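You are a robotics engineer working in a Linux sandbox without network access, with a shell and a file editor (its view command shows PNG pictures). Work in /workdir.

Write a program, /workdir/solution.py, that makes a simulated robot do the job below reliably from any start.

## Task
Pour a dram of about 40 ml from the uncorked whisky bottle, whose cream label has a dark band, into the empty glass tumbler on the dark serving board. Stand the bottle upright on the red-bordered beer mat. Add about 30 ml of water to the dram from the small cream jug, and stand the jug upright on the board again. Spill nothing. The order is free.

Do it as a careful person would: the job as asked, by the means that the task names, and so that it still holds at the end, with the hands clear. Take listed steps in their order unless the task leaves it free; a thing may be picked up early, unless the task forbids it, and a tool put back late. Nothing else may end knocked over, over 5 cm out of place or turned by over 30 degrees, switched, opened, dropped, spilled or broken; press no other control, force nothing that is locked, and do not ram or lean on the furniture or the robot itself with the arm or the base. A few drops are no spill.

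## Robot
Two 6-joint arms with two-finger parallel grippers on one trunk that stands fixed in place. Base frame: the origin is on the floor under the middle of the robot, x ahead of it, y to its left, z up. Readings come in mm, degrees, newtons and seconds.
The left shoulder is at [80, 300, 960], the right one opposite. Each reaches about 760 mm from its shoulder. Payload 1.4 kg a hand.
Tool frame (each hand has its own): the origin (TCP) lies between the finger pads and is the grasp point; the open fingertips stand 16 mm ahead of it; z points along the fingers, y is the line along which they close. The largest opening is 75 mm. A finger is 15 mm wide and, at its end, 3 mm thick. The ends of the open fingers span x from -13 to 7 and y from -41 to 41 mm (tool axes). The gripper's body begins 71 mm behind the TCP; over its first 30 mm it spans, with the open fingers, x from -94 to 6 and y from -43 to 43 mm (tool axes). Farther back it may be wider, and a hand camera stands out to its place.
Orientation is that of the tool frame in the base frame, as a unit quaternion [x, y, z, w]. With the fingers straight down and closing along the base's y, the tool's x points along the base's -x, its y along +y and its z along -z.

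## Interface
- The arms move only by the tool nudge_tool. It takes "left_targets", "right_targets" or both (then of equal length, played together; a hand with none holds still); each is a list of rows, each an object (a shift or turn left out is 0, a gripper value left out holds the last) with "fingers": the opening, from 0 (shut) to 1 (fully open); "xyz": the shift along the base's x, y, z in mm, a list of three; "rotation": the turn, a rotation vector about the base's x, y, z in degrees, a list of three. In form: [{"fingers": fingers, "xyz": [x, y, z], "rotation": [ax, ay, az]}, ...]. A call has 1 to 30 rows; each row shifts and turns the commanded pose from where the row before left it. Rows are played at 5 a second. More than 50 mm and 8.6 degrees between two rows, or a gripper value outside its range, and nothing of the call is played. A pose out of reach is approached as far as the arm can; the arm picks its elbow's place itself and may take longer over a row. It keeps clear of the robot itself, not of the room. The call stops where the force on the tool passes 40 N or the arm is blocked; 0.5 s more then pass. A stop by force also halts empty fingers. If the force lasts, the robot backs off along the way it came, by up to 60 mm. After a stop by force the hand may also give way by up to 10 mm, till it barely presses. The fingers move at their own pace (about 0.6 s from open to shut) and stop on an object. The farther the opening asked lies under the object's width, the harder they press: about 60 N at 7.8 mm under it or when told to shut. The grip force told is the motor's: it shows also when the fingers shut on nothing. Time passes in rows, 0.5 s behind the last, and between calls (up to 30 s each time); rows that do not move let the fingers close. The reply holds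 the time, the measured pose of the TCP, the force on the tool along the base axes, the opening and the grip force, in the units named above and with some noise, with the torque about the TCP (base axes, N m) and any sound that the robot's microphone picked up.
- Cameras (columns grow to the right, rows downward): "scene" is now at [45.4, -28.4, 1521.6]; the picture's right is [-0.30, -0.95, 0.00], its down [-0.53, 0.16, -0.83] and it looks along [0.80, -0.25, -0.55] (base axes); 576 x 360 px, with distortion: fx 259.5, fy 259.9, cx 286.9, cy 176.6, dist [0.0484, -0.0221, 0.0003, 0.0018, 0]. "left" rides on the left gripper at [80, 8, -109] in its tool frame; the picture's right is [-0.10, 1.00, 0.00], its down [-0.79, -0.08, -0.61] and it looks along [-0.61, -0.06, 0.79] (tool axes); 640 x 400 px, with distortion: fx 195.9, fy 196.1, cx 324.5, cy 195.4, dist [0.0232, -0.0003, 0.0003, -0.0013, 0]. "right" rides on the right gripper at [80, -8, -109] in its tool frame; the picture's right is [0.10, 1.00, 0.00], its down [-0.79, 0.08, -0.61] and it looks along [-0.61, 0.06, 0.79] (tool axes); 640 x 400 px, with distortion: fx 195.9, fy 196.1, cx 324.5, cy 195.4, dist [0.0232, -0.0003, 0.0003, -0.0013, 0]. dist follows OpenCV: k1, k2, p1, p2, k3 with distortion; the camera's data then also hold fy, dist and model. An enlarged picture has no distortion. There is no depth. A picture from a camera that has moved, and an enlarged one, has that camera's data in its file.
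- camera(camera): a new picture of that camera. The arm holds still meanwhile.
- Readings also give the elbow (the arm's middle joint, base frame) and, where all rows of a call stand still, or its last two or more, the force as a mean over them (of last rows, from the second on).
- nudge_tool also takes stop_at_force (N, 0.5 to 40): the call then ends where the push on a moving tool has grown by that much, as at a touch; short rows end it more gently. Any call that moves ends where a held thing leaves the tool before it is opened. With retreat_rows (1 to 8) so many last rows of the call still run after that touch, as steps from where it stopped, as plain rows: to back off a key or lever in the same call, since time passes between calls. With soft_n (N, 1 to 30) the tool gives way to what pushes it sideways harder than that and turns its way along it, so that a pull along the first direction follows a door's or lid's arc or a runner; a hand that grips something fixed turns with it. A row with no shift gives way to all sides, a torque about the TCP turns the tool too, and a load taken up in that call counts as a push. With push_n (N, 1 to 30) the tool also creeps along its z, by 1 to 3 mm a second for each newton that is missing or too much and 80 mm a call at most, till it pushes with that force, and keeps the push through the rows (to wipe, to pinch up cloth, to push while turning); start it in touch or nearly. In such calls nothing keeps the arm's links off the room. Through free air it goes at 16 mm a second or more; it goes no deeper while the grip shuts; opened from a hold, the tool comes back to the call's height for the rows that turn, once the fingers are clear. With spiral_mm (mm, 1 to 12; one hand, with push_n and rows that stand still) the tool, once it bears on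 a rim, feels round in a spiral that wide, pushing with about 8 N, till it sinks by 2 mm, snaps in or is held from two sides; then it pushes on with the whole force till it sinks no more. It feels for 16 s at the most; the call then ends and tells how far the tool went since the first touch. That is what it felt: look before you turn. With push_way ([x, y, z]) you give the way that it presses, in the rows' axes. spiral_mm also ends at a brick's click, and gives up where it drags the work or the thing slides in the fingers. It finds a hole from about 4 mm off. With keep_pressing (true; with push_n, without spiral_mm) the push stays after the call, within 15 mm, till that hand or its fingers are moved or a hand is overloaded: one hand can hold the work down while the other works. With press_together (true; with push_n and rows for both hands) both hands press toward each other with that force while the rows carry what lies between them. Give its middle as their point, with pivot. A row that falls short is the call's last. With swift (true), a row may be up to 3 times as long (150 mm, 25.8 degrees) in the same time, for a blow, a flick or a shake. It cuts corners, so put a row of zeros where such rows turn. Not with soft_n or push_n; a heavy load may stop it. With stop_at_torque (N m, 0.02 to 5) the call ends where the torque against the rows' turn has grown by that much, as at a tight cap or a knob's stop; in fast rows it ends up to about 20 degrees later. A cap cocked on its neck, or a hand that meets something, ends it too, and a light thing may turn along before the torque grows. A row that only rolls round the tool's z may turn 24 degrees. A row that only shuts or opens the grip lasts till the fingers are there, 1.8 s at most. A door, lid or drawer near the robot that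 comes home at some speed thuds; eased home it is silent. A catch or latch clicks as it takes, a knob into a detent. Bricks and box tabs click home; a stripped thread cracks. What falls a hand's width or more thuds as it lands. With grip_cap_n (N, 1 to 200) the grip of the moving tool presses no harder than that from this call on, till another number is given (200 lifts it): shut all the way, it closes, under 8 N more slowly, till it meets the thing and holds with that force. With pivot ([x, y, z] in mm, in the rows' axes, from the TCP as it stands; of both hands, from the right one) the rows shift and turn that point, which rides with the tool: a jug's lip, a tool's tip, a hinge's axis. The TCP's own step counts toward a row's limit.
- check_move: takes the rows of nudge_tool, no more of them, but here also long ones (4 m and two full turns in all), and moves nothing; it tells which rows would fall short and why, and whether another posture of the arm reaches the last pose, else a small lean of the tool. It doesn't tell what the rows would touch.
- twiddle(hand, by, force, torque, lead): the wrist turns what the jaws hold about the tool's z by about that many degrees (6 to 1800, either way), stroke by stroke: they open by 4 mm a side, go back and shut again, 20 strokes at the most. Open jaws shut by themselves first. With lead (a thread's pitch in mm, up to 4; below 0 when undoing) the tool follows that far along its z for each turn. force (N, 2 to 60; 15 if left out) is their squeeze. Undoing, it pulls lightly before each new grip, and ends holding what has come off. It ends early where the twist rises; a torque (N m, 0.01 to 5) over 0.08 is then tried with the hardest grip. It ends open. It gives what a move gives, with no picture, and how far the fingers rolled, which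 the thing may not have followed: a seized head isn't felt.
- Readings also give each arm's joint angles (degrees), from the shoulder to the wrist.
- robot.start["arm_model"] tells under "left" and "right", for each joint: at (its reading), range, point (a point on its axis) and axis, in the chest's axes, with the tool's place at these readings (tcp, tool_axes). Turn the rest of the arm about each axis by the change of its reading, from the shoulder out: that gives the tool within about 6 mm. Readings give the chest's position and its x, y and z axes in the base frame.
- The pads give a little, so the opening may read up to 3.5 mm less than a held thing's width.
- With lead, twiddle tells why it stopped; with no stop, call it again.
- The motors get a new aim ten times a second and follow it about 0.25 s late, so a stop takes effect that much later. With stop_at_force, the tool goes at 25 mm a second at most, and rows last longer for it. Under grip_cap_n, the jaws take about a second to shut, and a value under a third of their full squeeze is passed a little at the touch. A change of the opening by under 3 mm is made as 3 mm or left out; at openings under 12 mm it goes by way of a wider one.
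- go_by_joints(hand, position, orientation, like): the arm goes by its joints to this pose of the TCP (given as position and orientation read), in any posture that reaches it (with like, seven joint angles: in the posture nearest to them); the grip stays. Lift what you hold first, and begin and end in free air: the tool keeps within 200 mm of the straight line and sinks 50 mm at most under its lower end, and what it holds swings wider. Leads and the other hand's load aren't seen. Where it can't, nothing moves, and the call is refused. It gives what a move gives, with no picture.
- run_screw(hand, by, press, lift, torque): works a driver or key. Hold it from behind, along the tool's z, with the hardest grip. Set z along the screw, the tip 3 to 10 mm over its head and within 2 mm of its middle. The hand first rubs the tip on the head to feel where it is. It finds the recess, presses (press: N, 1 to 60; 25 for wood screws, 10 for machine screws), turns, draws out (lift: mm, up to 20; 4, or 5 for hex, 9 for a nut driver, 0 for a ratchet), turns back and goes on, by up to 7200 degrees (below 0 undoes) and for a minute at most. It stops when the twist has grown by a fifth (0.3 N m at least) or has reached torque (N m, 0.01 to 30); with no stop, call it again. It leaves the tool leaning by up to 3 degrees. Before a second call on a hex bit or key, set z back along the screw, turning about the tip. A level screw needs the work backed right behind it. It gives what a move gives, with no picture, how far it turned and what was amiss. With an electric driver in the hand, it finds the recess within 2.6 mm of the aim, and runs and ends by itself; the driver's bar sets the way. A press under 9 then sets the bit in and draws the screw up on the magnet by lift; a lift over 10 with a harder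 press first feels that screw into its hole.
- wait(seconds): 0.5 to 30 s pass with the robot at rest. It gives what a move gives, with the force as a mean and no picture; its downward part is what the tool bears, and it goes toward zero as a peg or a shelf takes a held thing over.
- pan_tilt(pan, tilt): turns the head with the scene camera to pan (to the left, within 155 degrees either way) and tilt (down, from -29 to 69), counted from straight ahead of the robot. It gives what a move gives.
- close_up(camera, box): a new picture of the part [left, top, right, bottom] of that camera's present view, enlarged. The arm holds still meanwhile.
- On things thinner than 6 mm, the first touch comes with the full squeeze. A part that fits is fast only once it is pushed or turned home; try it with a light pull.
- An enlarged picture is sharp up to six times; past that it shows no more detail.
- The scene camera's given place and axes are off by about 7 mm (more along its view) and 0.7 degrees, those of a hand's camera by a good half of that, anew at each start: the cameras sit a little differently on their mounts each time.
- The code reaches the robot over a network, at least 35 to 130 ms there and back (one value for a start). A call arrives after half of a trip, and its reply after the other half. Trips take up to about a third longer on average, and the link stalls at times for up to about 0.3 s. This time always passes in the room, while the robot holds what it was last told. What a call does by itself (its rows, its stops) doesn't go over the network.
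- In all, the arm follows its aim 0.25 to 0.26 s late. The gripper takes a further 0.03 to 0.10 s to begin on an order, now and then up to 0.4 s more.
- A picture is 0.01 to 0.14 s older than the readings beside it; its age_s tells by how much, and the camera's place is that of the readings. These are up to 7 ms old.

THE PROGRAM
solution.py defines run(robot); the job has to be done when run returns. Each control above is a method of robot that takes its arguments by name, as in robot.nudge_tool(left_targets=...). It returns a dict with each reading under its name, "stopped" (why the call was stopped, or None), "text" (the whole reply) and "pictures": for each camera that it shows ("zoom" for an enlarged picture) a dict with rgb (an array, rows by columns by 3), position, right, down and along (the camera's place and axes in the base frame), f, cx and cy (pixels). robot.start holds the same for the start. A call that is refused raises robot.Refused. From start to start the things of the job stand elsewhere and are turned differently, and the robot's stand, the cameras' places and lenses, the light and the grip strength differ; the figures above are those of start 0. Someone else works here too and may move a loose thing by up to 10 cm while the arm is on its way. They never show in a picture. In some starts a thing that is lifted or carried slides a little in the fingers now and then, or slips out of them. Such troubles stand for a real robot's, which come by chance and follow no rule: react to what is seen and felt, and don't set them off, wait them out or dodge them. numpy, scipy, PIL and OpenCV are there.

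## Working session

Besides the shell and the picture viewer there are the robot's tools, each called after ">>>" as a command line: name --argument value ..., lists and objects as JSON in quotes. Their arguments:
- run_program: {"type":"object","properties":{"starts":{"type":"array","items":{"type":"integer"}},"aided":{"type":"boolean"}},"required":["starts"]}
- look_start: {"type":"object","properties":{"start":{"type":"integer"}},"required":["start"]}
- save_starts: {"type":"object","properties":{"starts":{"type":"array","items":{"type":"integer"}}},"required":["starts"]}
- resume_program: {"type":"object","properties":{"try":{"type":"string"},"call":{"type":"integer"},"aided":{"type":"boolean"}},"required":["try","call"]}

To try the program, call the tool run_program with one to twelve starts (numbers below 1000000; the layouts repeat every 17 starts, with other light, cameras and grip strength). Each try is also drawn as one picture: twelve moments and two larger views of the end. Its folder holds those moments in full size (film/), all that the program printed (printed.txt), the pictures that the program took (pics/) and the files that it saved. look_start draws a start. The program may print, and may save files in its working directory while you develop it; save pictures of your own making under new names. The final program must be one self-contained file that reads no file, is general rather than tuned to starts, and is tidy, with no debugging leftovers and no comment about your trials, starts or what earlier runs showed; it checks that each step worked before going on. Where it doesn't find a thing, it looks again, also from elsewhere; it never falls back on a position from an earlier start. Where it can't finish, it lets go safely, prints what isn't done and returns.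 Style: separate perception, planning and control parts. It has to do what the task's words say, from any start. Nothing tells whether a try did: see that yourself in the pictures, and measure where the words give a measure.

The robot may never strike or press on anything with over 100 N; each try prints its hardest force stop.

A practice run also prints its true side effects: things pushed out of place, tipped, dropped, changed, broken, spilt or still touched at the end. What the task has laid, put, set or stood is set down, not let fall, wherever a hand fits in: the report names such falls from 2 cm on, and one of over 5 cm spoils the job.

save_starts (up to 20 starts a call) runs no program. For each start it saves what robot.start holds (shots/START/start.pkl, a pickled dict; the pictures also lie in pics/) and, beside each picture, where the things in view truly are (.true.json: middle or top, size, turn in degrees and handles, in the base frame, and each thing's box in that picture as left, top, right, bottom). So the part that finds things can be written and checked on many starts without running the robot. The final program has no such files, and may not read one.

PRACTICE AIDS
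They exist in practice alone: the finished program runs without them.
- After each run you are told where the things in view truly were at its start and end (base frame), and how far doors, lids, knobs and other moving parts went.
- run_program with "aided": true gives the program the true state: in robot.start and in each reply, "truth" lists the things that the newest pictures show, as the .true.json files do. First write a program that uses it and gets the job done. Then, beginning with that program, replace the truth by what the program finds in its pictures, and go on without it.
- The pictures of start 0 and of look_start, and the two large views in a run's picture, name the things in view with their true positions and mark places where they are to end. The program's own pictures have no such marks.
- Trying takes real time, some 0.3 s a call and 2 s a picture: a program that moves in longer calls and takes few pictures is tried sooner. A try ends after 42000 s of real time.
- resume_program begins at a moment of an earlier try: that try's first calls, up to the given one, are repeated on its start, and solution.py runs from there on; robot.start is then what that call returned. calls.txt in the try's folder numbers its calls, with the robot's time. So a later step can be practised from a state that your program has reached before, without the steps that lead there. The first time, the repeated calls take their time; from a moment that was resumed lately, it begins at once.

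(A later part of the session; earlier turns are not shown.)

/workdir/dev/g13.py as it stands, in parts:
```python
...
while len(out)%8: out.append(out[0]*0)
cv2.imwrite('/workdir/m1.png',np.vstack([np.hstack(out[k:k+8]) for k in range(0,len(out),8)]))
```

View /workdir/runs/029_start1030/film.png

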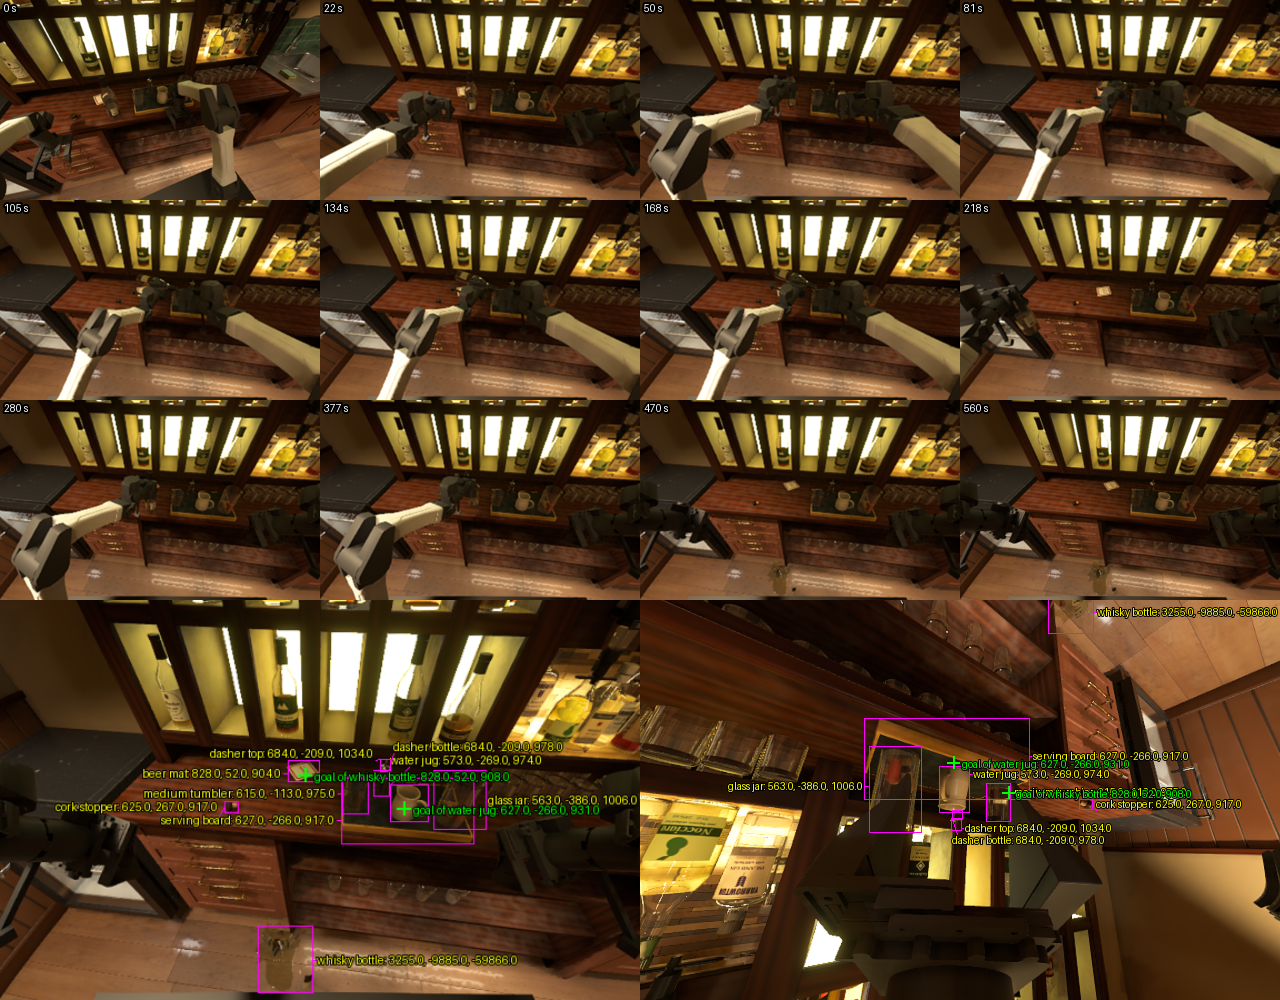

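```bash
cd /workdir; ls runs/029_start1030 runs/029_start1030/film; ls runs/029_start1030/pics | wc -l; head -c 600 runs/029_start1030/calls.txt; echo; cut -c1-130 runs/029_start1030/calls.txt | sed -n '110,260p' | awk '{printf "%s | ", $0} END{print ""}' | cut -c1-7000
```

```text
runs/029_start1030:
calls.txt
film
film.png
pics
printed.txt
solution.py

runs/029_start1030/film:
00_0s.png
01_22s.png
02_50s.png
03_81s.png
04_105s.png
05_134s.png
06_168s.png
07_218s.png
08_280s.png
09_377s.png
10_470s.png
11_560s.png
480
1 4.8 s nudge_tool
2 9.4 s nudge_tool
3 10.8 s pan_tilt
4 11.0 s camera
5 11.2 s close_up
6 11.3 s close_up
7 11.5 s close_up
8 11.6 s close_up
9 15.8 s camera
10 16.3 s camera
11 22.2 s nudge_tool
12 22.3 s camera
13 22.8 s close_up
14 22.9 s close_up
15 25.6 s nudge_tool
16 25.8 s camera
17 26.2 s close_up
18 26.3 s close_up
19 26.7 s camera
20 27.1 s close_up
21 29.7 s nudge_tool
22 31.1 s nudge_tool
23 32.6 s nudge_tool
24 32.7 s camera
25 33.1 s close_up
26 35.8 s nudge_tool
27 37.3 s nudge_tool
28 39.2 s nudge_tool
29 41.1 s nudge_tool
30 43.1 s nudge_tool
31 44.6 s nudge_tool
32 44.8 s 
110 119.6 s close_up | 111 119.8 s camera | 112 119.9 s close_up | 113 122.3 s nudge_tool | 114 125.4 s nudge_tool | 115 126.6 s nudge_tool | 116 127.9 s wait | 117 128.0 s close_up | 118 129.3 s wait | 119 129.5 s close_up | 120 130.8 s wait | 121 130.9 s close_up | 122 134.0 s nudge_tool | 123 135.2 s nudge_tool | 124 136.5 s wait | 125 136.6 s close_up | 126 137.9 s wait | 127 138.0 s close_up | 128 139.3 s wait | 129 139.4 s close_up | 130 142.5 s nudge_tool | 131 143.8 s nudge_tool | 132 145.0 s wait | 133 145.2 s close_up | 134 146.4 s wait | 135 146.6 s close_up | 136 147.8 s wait | 137 147.9 s close_up | 138 148.1 s camera | 139 148.4 s close_up | 140 148.5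 s camera | 141 148.7 s close_up | 142 151.1 s nudge_tool | 143 154.2 s nudge_tool | 144 155.5 s nudge_tool | 145 156.8 s wait | 146 156.9 s close_up | 147 158.2 s wait | 148 158.3 s close_up | 149 159.6 s wait | 150 159.7 s close_up | 151 161.0 s wait | 152 161.2 s close_up | 153 164.2 s nudge_tool | 154 165.6 s nudge_tool | 155 166.8 s wait | 156 167.0 s close_up | 157 168.3 s wait | 158 168.4 s close_up | 159 169.7 s wait | 160 169.8 s close_up | 161 172.9 s nudge_tool | 162 174.2 s nudge_tool | 163 175.4 s wait | 164 175.6 s close_up | 165 176.8 s wait | 166 177.0 s close_up | 167 178.2 s wait | 168 178.4 s close_up | 169 179.7 s wait | 170 179.9 s close_up | 171 183.0 s nudge_tool | 172 187.2 s nudge_tool | 173 187.4 s camera | 174 194.4 s nudge_tool | 175 196.3 s nudge_tool | 176 196.5 s camera | 177 196.7 s close_up | 178 196.8 s camera | 179 197.0 s close_up | 180 197.9 s close_up | 181 200.2 s nudge_tool | 182 201.7 s nudge_tool | 183 203.1 s nudge_tool | 184 204.6 s nudge_tool | 185 206.1 s nudge_tool | 186 207.9 s nudge_tool | 187 210.6 s nudge_tool | 188 217.6 s nudge_tool | 189 219.6 s nudge_tool | 190 222.7 s nudge_tool | 191 222.8 s close_up | 192 223.0 s close_up | 193 223.1 s close_up | 194 223.2 s close_up | 195 227.7 s camera | 196 227.9 s camera | 197 235.4 s nudge_tool | 198 236.6 s nudge_tool | 199 238.3 s nudge_tool | 200 240.0 s nudge_tool | 201 241.6 s nudge_tool | 202 243.3 s nudge_tool | 203 244.9 s nudge_tool | 204 246.6 s nudge_tool | 205 248.2 s nudge_tool | 206 249.9 s nudge_tool | 207 250.0 s camera | 208 250.2 s close_up | 209 250.4 s camera | 210 250.5 s close_up | 211 251.4 s close_up | 212 258.6 s nudge_tool | 213 260.6 s nudge_tool | 214 260.7 s close_up | 215 260.9 s close_up | 216 261.0 s close_up | 217 261.2 s close_up | 218 265.5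 s camera | 219 265.7 s camera | 220 272.8 s nudge_tool | 221 274.7 s nudge_tool | 222 276.5 s nudge_tool | 223 278.4 s nudge_tool | 224 280.2 s nudge_tool | 225 282.1 s nudge_tool | 226 283.9 s nudge_tool | 227 285.8 s nudge_tool | 228 287.7 s nudge_tool | 229 289.5 s nudge_tool | 230 291.4 s nudge_tool | 231 298.3 s nudge_tool | 232 299.6 s nudge_tool | 233 299.7 s close_up | 234 299.9 s close_up | 235 300.0 s close_up | 236 300.2 s close_up | 237 304.7 s camera | 238 304.9 s camera | 239 312.0 s nudge_tool | 240 313.5 s nudge_tool | 241 315.3 s nudge_tool | 242 317.0 s nudge_tool | 243 318.7 s nudge_tool | 244 320.3 s nudge_tool | 245 322.0 s nudge_tool | 246 323.6 s nudge_tool | 247 325.3 s nudge_tool | 248 326.9 s nudge_tool | 249 328.6 s nudge_tool | 250 330.2 s nudge_tool | 251 331.9 s nudge_tool | 252 338.6 s nudge_tool | 253 342.3 s nudge_tool | 254 342.4 s close_up | 255 342.6 s close_up | 256 342.7 s close_up | 257 342.9 s close_up | 258 347.7 s camera | 259 347.9 s camera | 260 355.3 s nudge_tool | 
```

```bash
cd /workdir && ls runs/029_start1030/pics | grep png | tr '\n' ' ' | cut -c1-4000; echo; cat runs/029_start1030/pics/$(ls runs/029_start1030/pics | grep json | sed -n 50p); cat dev/z.py
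```

```text
000_left.png 000_right.png 000_scene.png 005_scene.png 006_zoom.png 007_zoom.png 008_zoom.png 009_zoom.png 010_left.png 011_right.png 015_left.png 016_zoom.png 017_zoom.png 019_left.png 020_zoom.png 021_zoom.png 022_left.png 023_zoom.png 028_left.png 029_zoom.png 038_left.png 039_zoom.png 040_left.png 041_zoom.png 044_right.png 045_zoom.png 046_zoom.png 048_right.png 049_zoom.png 050_zoom.png 053_right.png 054_zoom.png 055_zoom.png 058_right.png 059_zoom.png 060_zoom.png 061_zoom.png 063_zoom.png 065_zoom.png 068_zoom.png 069_left.png 070_zoom.png 071_left.png 072_zoom.png 078_zoom.png 080_zoom.png 083_zoom.png 088_zoom.png 090_zoom.png 092_zoom.png 093_left.png 094_zoom.png 095_left.png 096_zoom.png 103_zoom.png 105_zoom.png 107_zoom.png 112_zoom.png 114_zoom.png 116_zoom.png 121_zoom.png 123_zoom.png 125_zoom.png 126_left.png 127_zoom.png 129_left.png 130_zoom.png 136_zoom.png 138_zoom.png 140_zoom.png 145_zoom.png 147_zoom.png 149_zoom.png 154_zoom.png 156_zoom.png 158_zoom.png 159_left.png 160_zoom.png 161_left.png 162_zoom.png 168_zoom.png 170_zoom.png 173_zoom.png 175_zoom.png 179_zoom.png 182_zoom.png 184_zoom.png 188_zoom.png 190_zoom.png 193_zoom.png 195_zoom.png 198_right.png 202_left.png 203_zoom.png 204_left.png 205_zoom.png 206_zoom.png 219_zoom.png 220_zoom.png 221_zoom.png 222_zoom.png 223_left.png 224_right.png 237_left.png 238_zoom.png 239_left.png 240_zoom.png 241_zoom.png 244_zoom.png 245_zoom.png 246_zoom.png 247_zoom.png 248_left.png 250_right.png 266_zoom.png 267_zoom.png 268_zoom.png 269_zoom.png 270_left.png 271_right.png 289_zoom.png 290_zoom.png 291_zoom.png 292_zoom.png 293_left.png 294_right.png 313_zoom.png 314_zoom.png 315_zoom.png 316_zoom.png 317_left.png 318_right.png 340_zoom.png 341_zoom.png 342_zoom.png 343_zoom.png 344_left.png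 345_right.png 352_zoom.png 353_zoom.png 354_zoom.png 355_zoom.png 356_left.png 357_right.png 358_zoom.png 359_zoom.png 360_zoom.png 361_zoom.png 362_left.png 363_right.png 364_zoom.png 365_zoom.png 366_zoom.png 367_zoom.png 369_left.png 370_right.png 371_zoom.png 372_zoom.png 373_zoom.png 374_zoom.png 375_left.png 376_right.png 377_zoom.png 378_zoom.png 379_zoom.png 380_zoom.png 381_left.png 382_right.png 383_zoom.png 384_zoom.png 385_zoom.png 386_zoom.png 387_left.png 388_right.png 389_zoom.png 390_zoom.png 391_zoom.png 392_zoom.png 393_left.png 395_right.png 396_zoom.png 397_zoom.png 398_zoom.png 399_zoom.png 400_left.png 401_right.png 402_zoom.png 403_zoom.png 404_zoom.png 405_zoom.png 406_left.png 407_right.png 408_zoom.png 409_zoom.png 410_zoom.png 411_zoom.png 412_left.png 413_right.png 414_zoom.png 415_zoom.png 416_zoom.png 417_zoom.png 418_left.png 419_right.png 420_zoom.png 421_zoom.png 422_zoom.png 423_zoom.png 424_left.png 426_right.png 427_zoom.png 428_zoom.png 429_zoom.png 430_zoom.png 431_left.png 432_right.png 433_zoom.png 434_zoom.png 435_zoom.png 436_zoom.png 437_left.png 438_right.png 439_zoom.png 440_zoom.png 441_zoom.png 442_zoom.png 443_left.png 444_right.png 445_zoom.png 446_zoom.png 447_zoom.png 448_zoom.png 449_left.png 450_right.png 451_zoom.png 452_zoom.png 453_zoom.png 454_zoom.png 455_left.png 457_right.png 

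{"position": [366.1, -183.8, 1036.0], "right": [-0.3406, 0.9371, -0.0766], "down": [-0.3486, -0.0502, 0.9359], "along": [0.8732, 0.3455, 0.3439], "f": 495.1, "cx": 331.7, "cy": 457.8, "age_s": 0.107}from v import *
# z.py run cols scale n...   upright crops round the tumbler
def crop(l,size=(300,420),span=150,zc=65,gamma=.75):
    v=view(l); T=l['things']['tumbler']; c=carry(T,zc*UP); a=unit(c-v.eye); r=unit(np.cross(a,UP)); d=np.cross(a,r)
    k=span/size[1]; u,w=np.meshgrid((np.arange(size[0])-size[0]/2)*k,(np.arange(size[1])-size[1]/2)*k)
    P=c+u[...,None]*r+w[...,None]*d
    im=cv2.remap(v.rgb,v.project(P).astype(np.float32),None,cv2.INTER_CUBIC)
    return ((im[...,::-1]/255.)**gamma*255).astype(np.uint8)
if __name__=='__main__':
    L=load2(sys.argv[1]); cols=int(sys.argv[2]); W,H,span,zc=[int(x) for x in sys.argv[3].split(',')]
    def ok(l,p):
        if '-' in p: a,b=p.split('-'); return int(a)<=l['n']<=int(b)
        return p==str(l['n'])
    sel=[l for l in L if any(ok(l,p) for p in sys.argv[4:])]
    mont([crop(l,(W,H),span,zc) for l in sel],'m1.png',cols,1,[f"{l['n']} {l['t']:.1f}" for l in sel])
```

```bash
cd /workdir && cat > dev/raw.py <<'E'
import sys,glob,cv2,numpy as np,os
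# raw.py run cols scale a-b|n ...   raw pictures of a run (no trace needed)
run,cols,sc=sys.argv[1],int(sys.argv[2]),float(sys.argv[3])
fs=sorted(glob.glob(f'/workdir/runs/{run}/pics/*.png'),key=lambda f:int(os.path.basename(f).split('_')[0]))
def ok(n):
    for p in sys.argv[4:]:
        a,_,b=p.partition('-')
        if int(a)<=n<=int(b or a): return True
ims=[]
for f in fs:
    n=int(os.path.basename(f).split('_')[0])
    if ok(n):
        im=cv2.imread(f); im=((im/255.)**.7*255).astype(np.uint8)
        im=cv2.resize(im,(int(640*sc),int(400*sc)),interpolation=cv2.INTER_AREA)
        cv2.putText(im,os.path.basename(f)[:-4],(4,14),0,.5,(0,255,0)); ims.append(im)
while len(ims)%cols: ims.append(0*ims[0])
cv2.imwrite('/workdir/m1.png',np.vstack([np.hstack(ims[i:i+cols]) for i in range(0,len(ims),cols)]))
E
python3 dev/raw.py 029_start1030 3 0.85 38-41 202-206 237-239
```

```text
(no output)
```

View /workdir/m1.png

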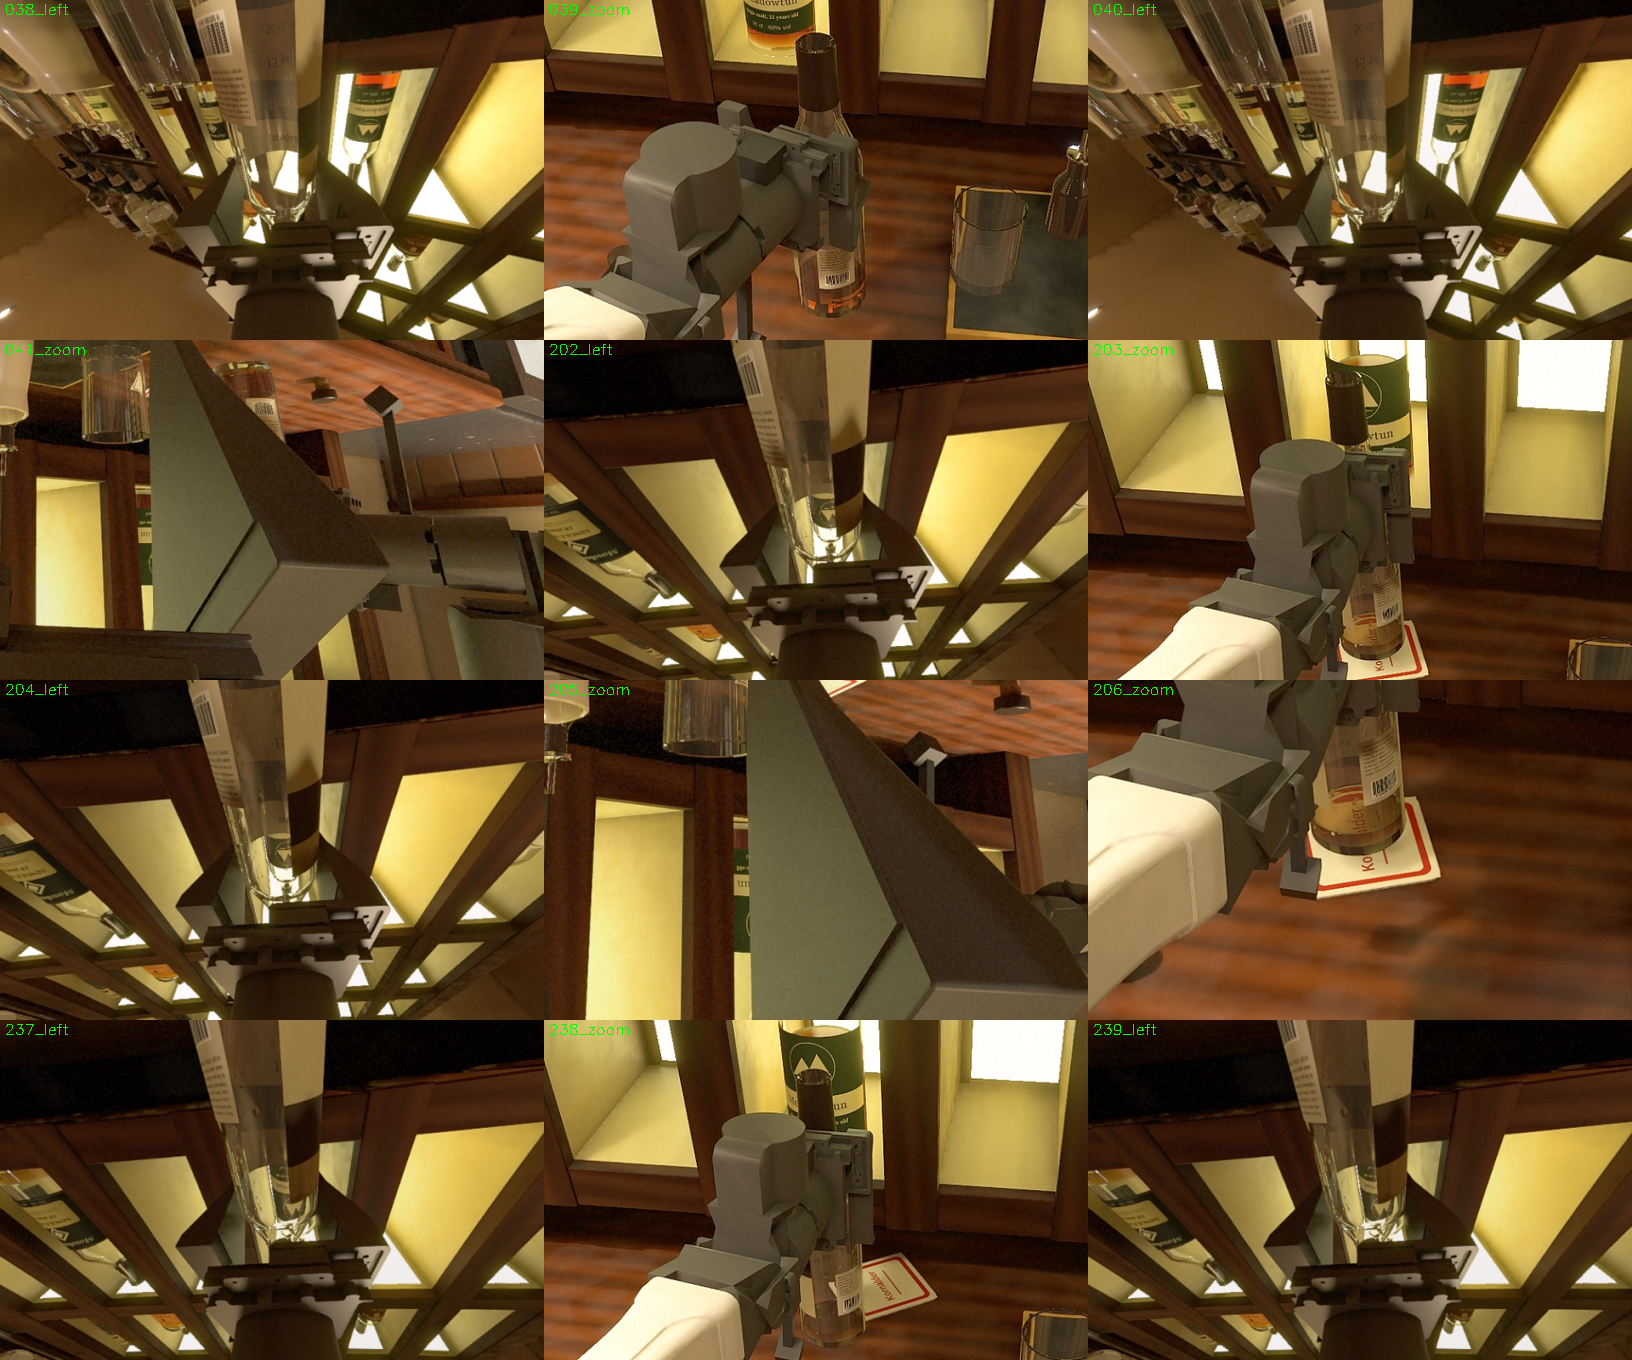

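View /workdir/runs/029_start1021/film.png

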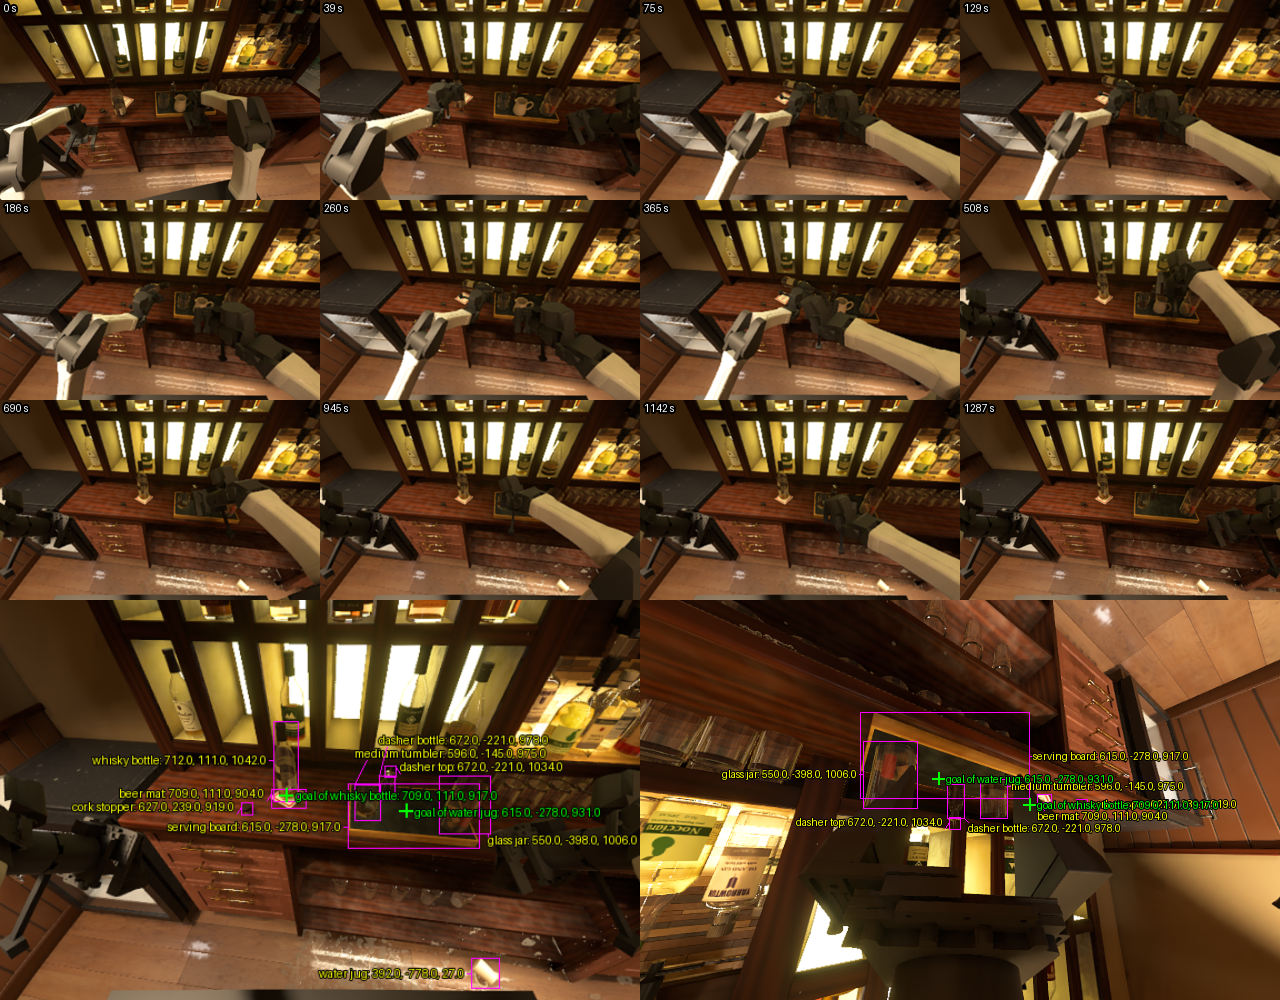

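```bash
cd /workdir && ls runs/029_start1021/pics | grep png | sed 's/.png//; s/_zoom/z/; s/_left/l/; s/_right/r/; s/_scene/s/' | tr '\n' ' ' | cut -c1-2200; echo; awk '{printf "%s:%s%s ", $1, int($2), substr($4,1,2)}' runs/029_start1021/calls.txt | cut -c1-4300
```

```text
000l 000r 000s 005s 006z 007z 008z 009z 010l 011r 014l 015z 016z 018l 019z 020z 021l 022z 026l 027z 036l 037z 038l 039z 042r 043z 044z 046r 047z 048z 051r 052z 053z 055r 056z 057z 058z 061z 063z 065z 066l 067z 068l 069z 076z 078z 080z 085z 087z 089z 090l 091z 093l 094z 100z 102z 104z 109z 111z 113z 118z 120z 122z 123l 124z 125l 126z 132z 135z 137z 142z 144z 146z 151z 153z 155z 156l 157z 158l 159z 165z 167z 169z 171z 173z 176z 178z 180z 182z 184z 186z 189z 195z 196z 197z 198z 199l 200r 202r 203z 205z 207r 208z 209z 212r 213z 214z 216r 217z 218z 219z 221z 223z 225z 226l 227z 228l 229z 235z 237z 239z 244z 246z 248z 250z 251l 252z 253l 254z 260z 262z 264z 268z 270z 273z 275z 277z 279z 281z 283z 285z 287z 289z 294z 296z 298z 300z 302z 304z 306z 308z 310z 313z 315z 317z 323z 324z 325z 326z 327l 328r 330r 331z 332z 334r 335z 336z 339r 340z 341z 343r 344z 345z 346z 348z 350z 352z 353l 354z 355l 356z 362z 364z 366z 370z 372z 374z 376z 378z 379l 380z 381l 382z 388z 390z 392z 394z 396z 398z 400z 402z 404z 409z 411z 413z 415z 417z 419z 423z 425z 427z 428l 429z 430l 431z 437z 439z 441z 443z 447z 449z 451z 453z 455z 457z 459z 462z 464z 466z 470z 472z 474z 476z 478z 480z 481l 482z 483l 484z 490z 492z 494z 498z 500z 502z 506z 508z 510z 512z 516r 519l 520z 521l 522z 523z 533z 534z 535z 536z 537l 538r 541r 542z 543z 545r 546z 547z 548r 549z 551r 552z 557r 558z 559z 560z 567z 568z 569z 570z 571l 572r 574r 575z 576z 578r 579z 580z 581r 582z 584r 585z 591r 592z 593z 594z 596l 597z 598z 600l 601z 602z 604l 605z 606z 614z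 615z 616z 617z 618l 619r 622r 623z 624z 626z 627z 628z 629z 630l 631r 634r 635z 636z 638r 639z 640z 642z 643z 644z 645z 646l 647r 650r 651z 652z 654z 655z 656z 657z 658l 659r 661r 662z 663z 665z 666z 667z 668z 669l 670r 673r 674z 675z 677r 678z 679z 681z 682z 683z 684z 685l 686r 688r 689z 690z 692z 693z 694z 695z 696l 697r 700r 701z 702z 704r 705z 706z 707r 708z 710z 711z 712z 713z 714l 715r 718r 719z 720z 722r 723z 724z 726z 727z 728z 729z 730l 731r 733r 734z 735z 737z 738z 739z 740z 741l 742r 745r 746z 747z 749r 750z 751z 753z 754z 755z 756z 757l 758r 760r 761z 762z 765z 766z 767z 768z 769l 770r 772r 773z 774z 776z 777z 778z 779z 780l 781r 784r 785z 786z 788z 789z 

1:4nu 2:9nu 3:10pa 4:10ca 5:10cl 6:10cl 7:10cl 8:10cl 9:14ca 10:15ca 11:20nu 12:20ca 13:21cl 14:21cl 15:23nu 16:23ca 17:24cl 18:24cl 19:24ca 20:24cl 21:27nu 22:28nu 23:28ca 24:28cl 25:31nu 26:32nu 27:34nu 28:36nu 29:38nu 30:40nu 31:40ca 32:40cl 33:40ca 34:40cl 35:44nu 36:44ca 37:45cl 38:45cl 39:47nu 40:47ca 41:47cl 42:47cl 43:52nu 44:52ca 45:52cl 46:52cl 47:56nu 48:56ca 49:56cl 50:56cl 51:56cl 52:58wa 53:58cl 54:59wa 55:59cl 56:61wa 57:61cl 58:61ca 59:61cl 60:61ca 61:61cl 62:64nu 63:67nu 64:68nu 65:69wa 66:69cl 67:70wa 68:70cl 69:72wa 70:72cl 71:75nu 72:76nu 73:77wa 74:77cl 75:78wa 76:78cl 77:79wa 78:80cl 79:80ca 80:80cl 81:80ca 82:80cl 83:82nu 84:85nu 85:86nu 86:87wa 87:87cl 88:89wa 89:89cl 90:90wa 91:90cl 92:93nu 93:94nu 94:95wa 95:95cl 96:96wa 97:96cl 98:98wa 99:98cl 100:101nu 101:102nu 102:103wa 103:103cl 104:104wa 105:104cl 106:105wa 107:105cl 108:105ca 109:106cl 110:106ca 111:106cl 112:108nu 113:111nu 114:113nu 115:114wa 116:114cl 117:115wa 118:115cl 119:116wa 120:116cl 121:119nu 122:120nu 123:122wa 124:122cl 125:123wa 126:123cl 127:124wa 128:124cl 129:127nu 130:128nu 131:129wa 132:129cl 133:131wa 134:131cl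 135:132wa 136:132cl 137:132ca 138:132cl 139:132ca 140:132cl 141:134nu 142:137nu 143:138nu 144:139wa 145:139cl 146:141wa 147:141cl 148:142wa 149:142cl 150:143wa 151:143cl 152:144wa 153:144cl 154:146wa 155:146cl 156:147wa 157:147cl 158:148wa 159:148cl 160:149wa 161:149cl 162:150wa 163:151cl 164:152wa 165:152cl 166:153wa 167:153cl 168:156nu 169:160nu 170:167nu 171:169nu 172:169cl 173:169cl 174:169cl 175:169cl 176:173ca 177:173ca 178:175nu 179:175ca 180:176cl 181:176cl 182:178nu 183:178ca 184:179cl 185:179cl 186:186nu 187:186ca 188:186cl 189:186cl 190:189nu 191:189ca 192:189cl 193:189cl 194:189cl 195:191wa 196:191cl 197:193wa 198:193cl 199:194wa 200:194cl 201:194ca 202:194cl 203:194ca 204:194cl 205:198nu 206:201nu 207:202nu 208:203wa 209:203cl 210:204wa 211:204cl 212:205wa 213:205cl 214:208nu 215:209nu 216:211wa 217:211cl 218:212wa 219:212cl 220:213wa 221:213cl 222:214wa 223:214cl 224:214ca 225:215cl 226:215ca 227:215cl 228:217nu 229:220nu 230:222nu 231:223wa 232:223cl 233:224wa 234:224cl 235:225wa 236:225cl 237:228nu 238:229nu 239:231wa 240:231cl 241:232wa 242:232cl 243:233wa 244:233cl 245:234wa 246:234cl 247:235wa 248:235cl 249:237wa 250:237cl 251:238wa 252:238cl 253:239wa 254:239cl 255:240wa 256:240cl 257:241wa 258:242cl 259:243wa 260:243cl 261:246nu 262:247nu 263:248wa 264:248cl 265:249wa 266:249cl 267:251wa 268:251cl 269:252wa 270:252cl 271:253wa 272:253cl 273:254wa 274:254cl 275:256wa 276:256cl 277:257wa 278:257cl 279:258wa 280:258cl 281:259wa 282:259cl 283:260wa 284:260cl 285:262wa 286:262cl 287:265nu 288:268nu 289:275nu 290:276nu 291:277cl 292:277cl 293:277cl 294:277cl 295:280ca 296:280ca 297:283nu 298:283ca 299:283cl 300:283cl 301:286nu 302:286ca 303:286cl 304:286cl 305:293nu 306:293ca 307:293cl 308:293cl 309:296nu 310:296ca 311:296cl 312:296cl 313:296cl 314:298wa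 315:298cl 316:299wa 317:299cl 318:300wa 319:300cl 320:301ca 321:301cl 322:301ca 323:301cl 324:304nu 325:307nu 326:308nu 327:309wa 328:309cl 329:310wa 330:310cl 331:311wa 332:311cl 333:314nu 334:315nu 335:317wa 336:317cl 337:318wa 338:318cl 339:319wa 340:319cl 341:320wa 342:320cl 343:322wa 344:322cl 345:322ca 346:322cl 347:322ca 348:322cl 349:324nu 350:327nu 351:329nu 352:330wa 353:330cl 354:331wa 355:331cl 356:332wa 357:332cl 358:333wa 359:333cl 360:334wa 361:335cl 362:336wa 363:336cl 364:337wa 365:337cl 366:338wa 367:338cl 368:339wa 369:339cl 370:342nu 371:344nu 372:345wa 373:345cl 374:346wa 375:346cl 376:347wa 377:347cl 378:348wa 379:348cl 380:350wa 381:350cl 382:351wa 383:351cl 384:354nu 385:355nu 386:356wa 387:356cl 388:357wa 389:357cl 390:359wa 391:359cl 392:359ca 393:359cl 394:359ca 395:359cl 396:361nu 397:364nu 398:365nu 399:366wa 400:366cl 401:368wa 402:368cl 403:369wa 404:369cl 405:370wa 406:370cl 407:373nu 408:374nu 409:375wa 410:375cl 411:377wa 412:377cl 413:378wa 414:378cl 415:379wa 416:379cl 417:380wa 418:380cl 419:382wa 420:382cl 421:383wa 422:383cl 423:384wa 424:384cl 425:385wa 426:385cl 427:386wa 428:386cl 429:389nu 430:391nu 431:392wa 432:392cl 433:393wa 434:393cl 435:394wa 436:394cl 437:395wa 438:395cl 439:397wa 440:397cl 441:398wa 442:398cl 443:398ca 444:398cl 445:398ca 446:398cl 447:400nu 448:403nu 449:404nu 450:405wa 451:406cl
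```

```bash
cd /workdir && python3 dev/raw.py 029_start1021 4 0.7 546-560 575-594
```

```text
(no output)
```

View /workdir/m1.png

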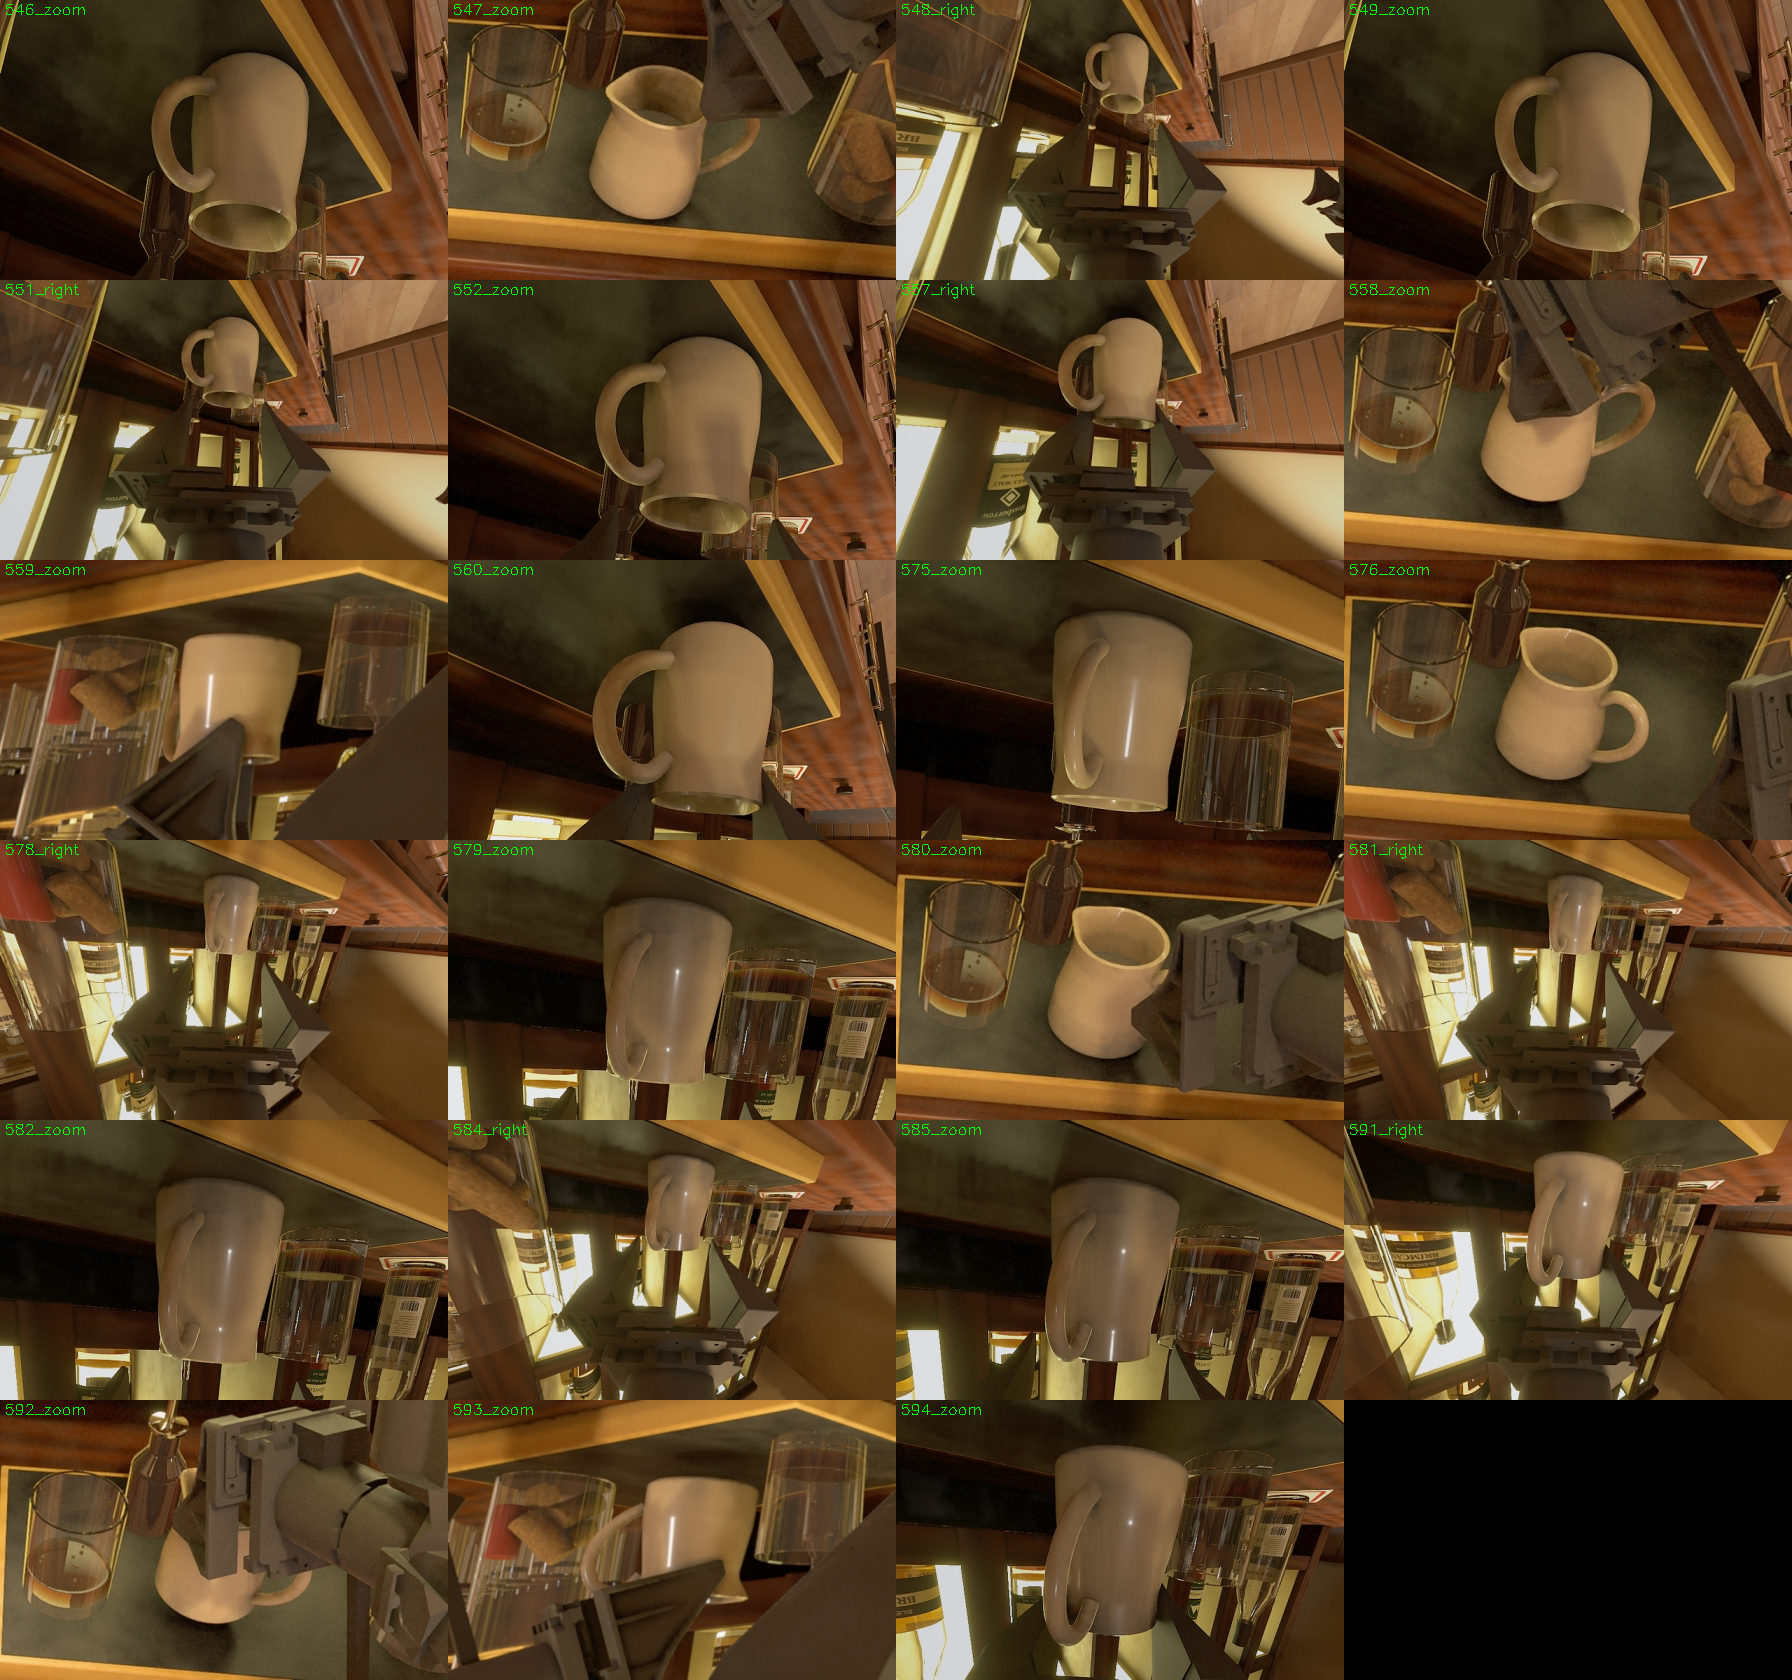

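```bash
cd /workdir && awk '$1>=470 && $1<=560 {printf "%s:%s%s ", $1, $2, substr($4,1,2)}' runs/029_start1021/calls.txt
```

```text
470:424.2wa 471:424.2cl 472:425.4wa 473:425.4cl 474:428.4nu 475:432.5nu 476:432.6ca 477:439.6nu 478:441.1nu 479:441.2ca 480:441.3cl 481:441.3ca 482:441.4cl 483:442.2cl 484:444.2nu 485:445.8nu 486:447.6nu 487:450.1nu 488:451.0nu 489:452.6nu 490:455.9nu 491:461.1nu 492:461.1cl 493:461.1cl 494:461.2cl 495:461.2cl 496:466.2ca 497:466.5ca 498:482.4nu 499:482.4ca 500:482.8cl 501:482.8cl 502:485.3nu 503:485.3ca 504:485.6cl 505:485.6cl 506:485.9ca 507:486.2cl 508:488.8nu 509:488.8ca 510:489.1cl 511:491.8nu 512:493.2nu 513:494.9nu 514:496.9nu 515:496.9ca 516:497.2cl 517:497.2cl 518:497.3cl 519:502.8nu 520:503.5nu 521:504.9nu 522:508.2nu 523:512.1nu 524:512.1cl 525:512.2cl 526:512.2cl 527:512.3cl 528:516.8ca 529:517.1ca 530:522.1nu 531:522.2ca 532:522.6cl 533:522.7cl 534:525.1nu 535:525.1ca 536:525.5cl 537:525.6cl 538:525.8ca 539:526.2cl 540:528.6nu 541:528.7ca 542:529.0cl 543:531.6nu 544:533.5nu 545:535.2nu 546:537.2nu 547:537.2ca 548:537.5cl 549:537.6cl 550:537.6cl 551:542.9nu 552:543.0ca 553:543.3cl 554:543.4cl 555:545.7nu 556:545.8ca 557:546.1cl 558:546.1cl 559:547.9nu 560:548.0ca 
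```

```bash
cd /workdir && python3 dev/raw.py 029_start1021 4 0.7 596-619; awk '$1>=556 && $1<=580 {printf "%s:%s%s ", $1, $2, substr($4,1,2)}' runs/029_start1021/calls.txt
```

```text
556:545.8ca 557:546.1cl 558:546.1cl 559:547.9nu 560:548.0ca 561:548.3cl 562:548.3cl 563:551.9nu 564:557.0nu 565:557.7nu 566:559.1nu 567:562.5nu 568:565.9nu 569:565.9cl 570:566.0cl 571:566.0cl 572:566.1cl 573:570.5ca 574:570.8ca 575:603.8nu 576:603.8ca 577:604.1cl 578:604.1cl 579:607.7nu 580:607.8cl 
```

View /workdir/m1.png

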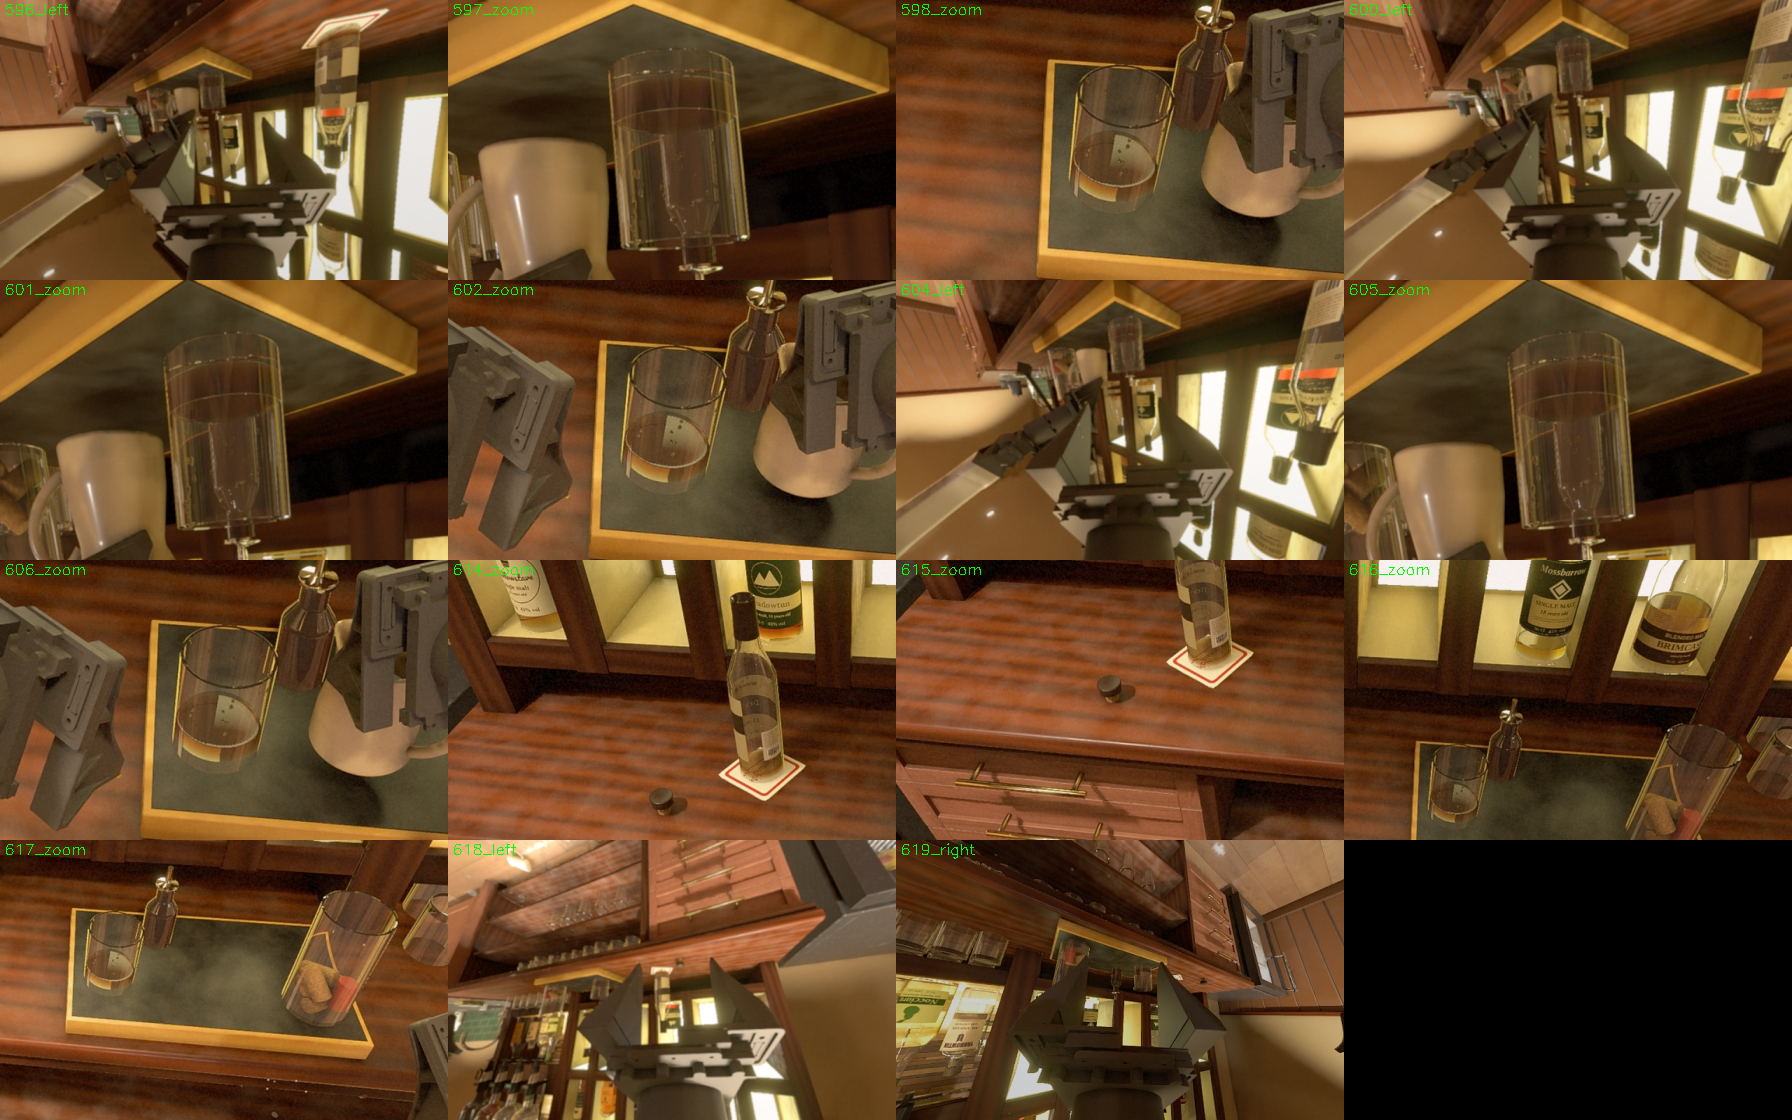

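```bash
cd /workdir && cat > dev/probe.py <<'E'
def run(robot):
    r=robot.start
    for k in ('time_s','stopped','right_position','right_orientation','right_opening','right_grasp_force','right_wrist_force','left_position','left_orientation','left_opening','left_wrist_force'): print(k,r.get(k))
    print([l for l in r['text'].split('\n') if not l.startswith(('left_','right_','chest','head'))])
    robot.camera(camera='right'); robot.camera(camera='left')
    robot.close_up(camera='left',box=[200,20,400,145])
    robot.close_up(camera='scene',box=[280,130,440,230])
    r=robot.wait(seconds=4)
    print(r['right_opening'],r['right_wrist_force'])
    robot.camera(camera='right')
E
cp dev/probe.py solution.py
```

```text
(no output)
```

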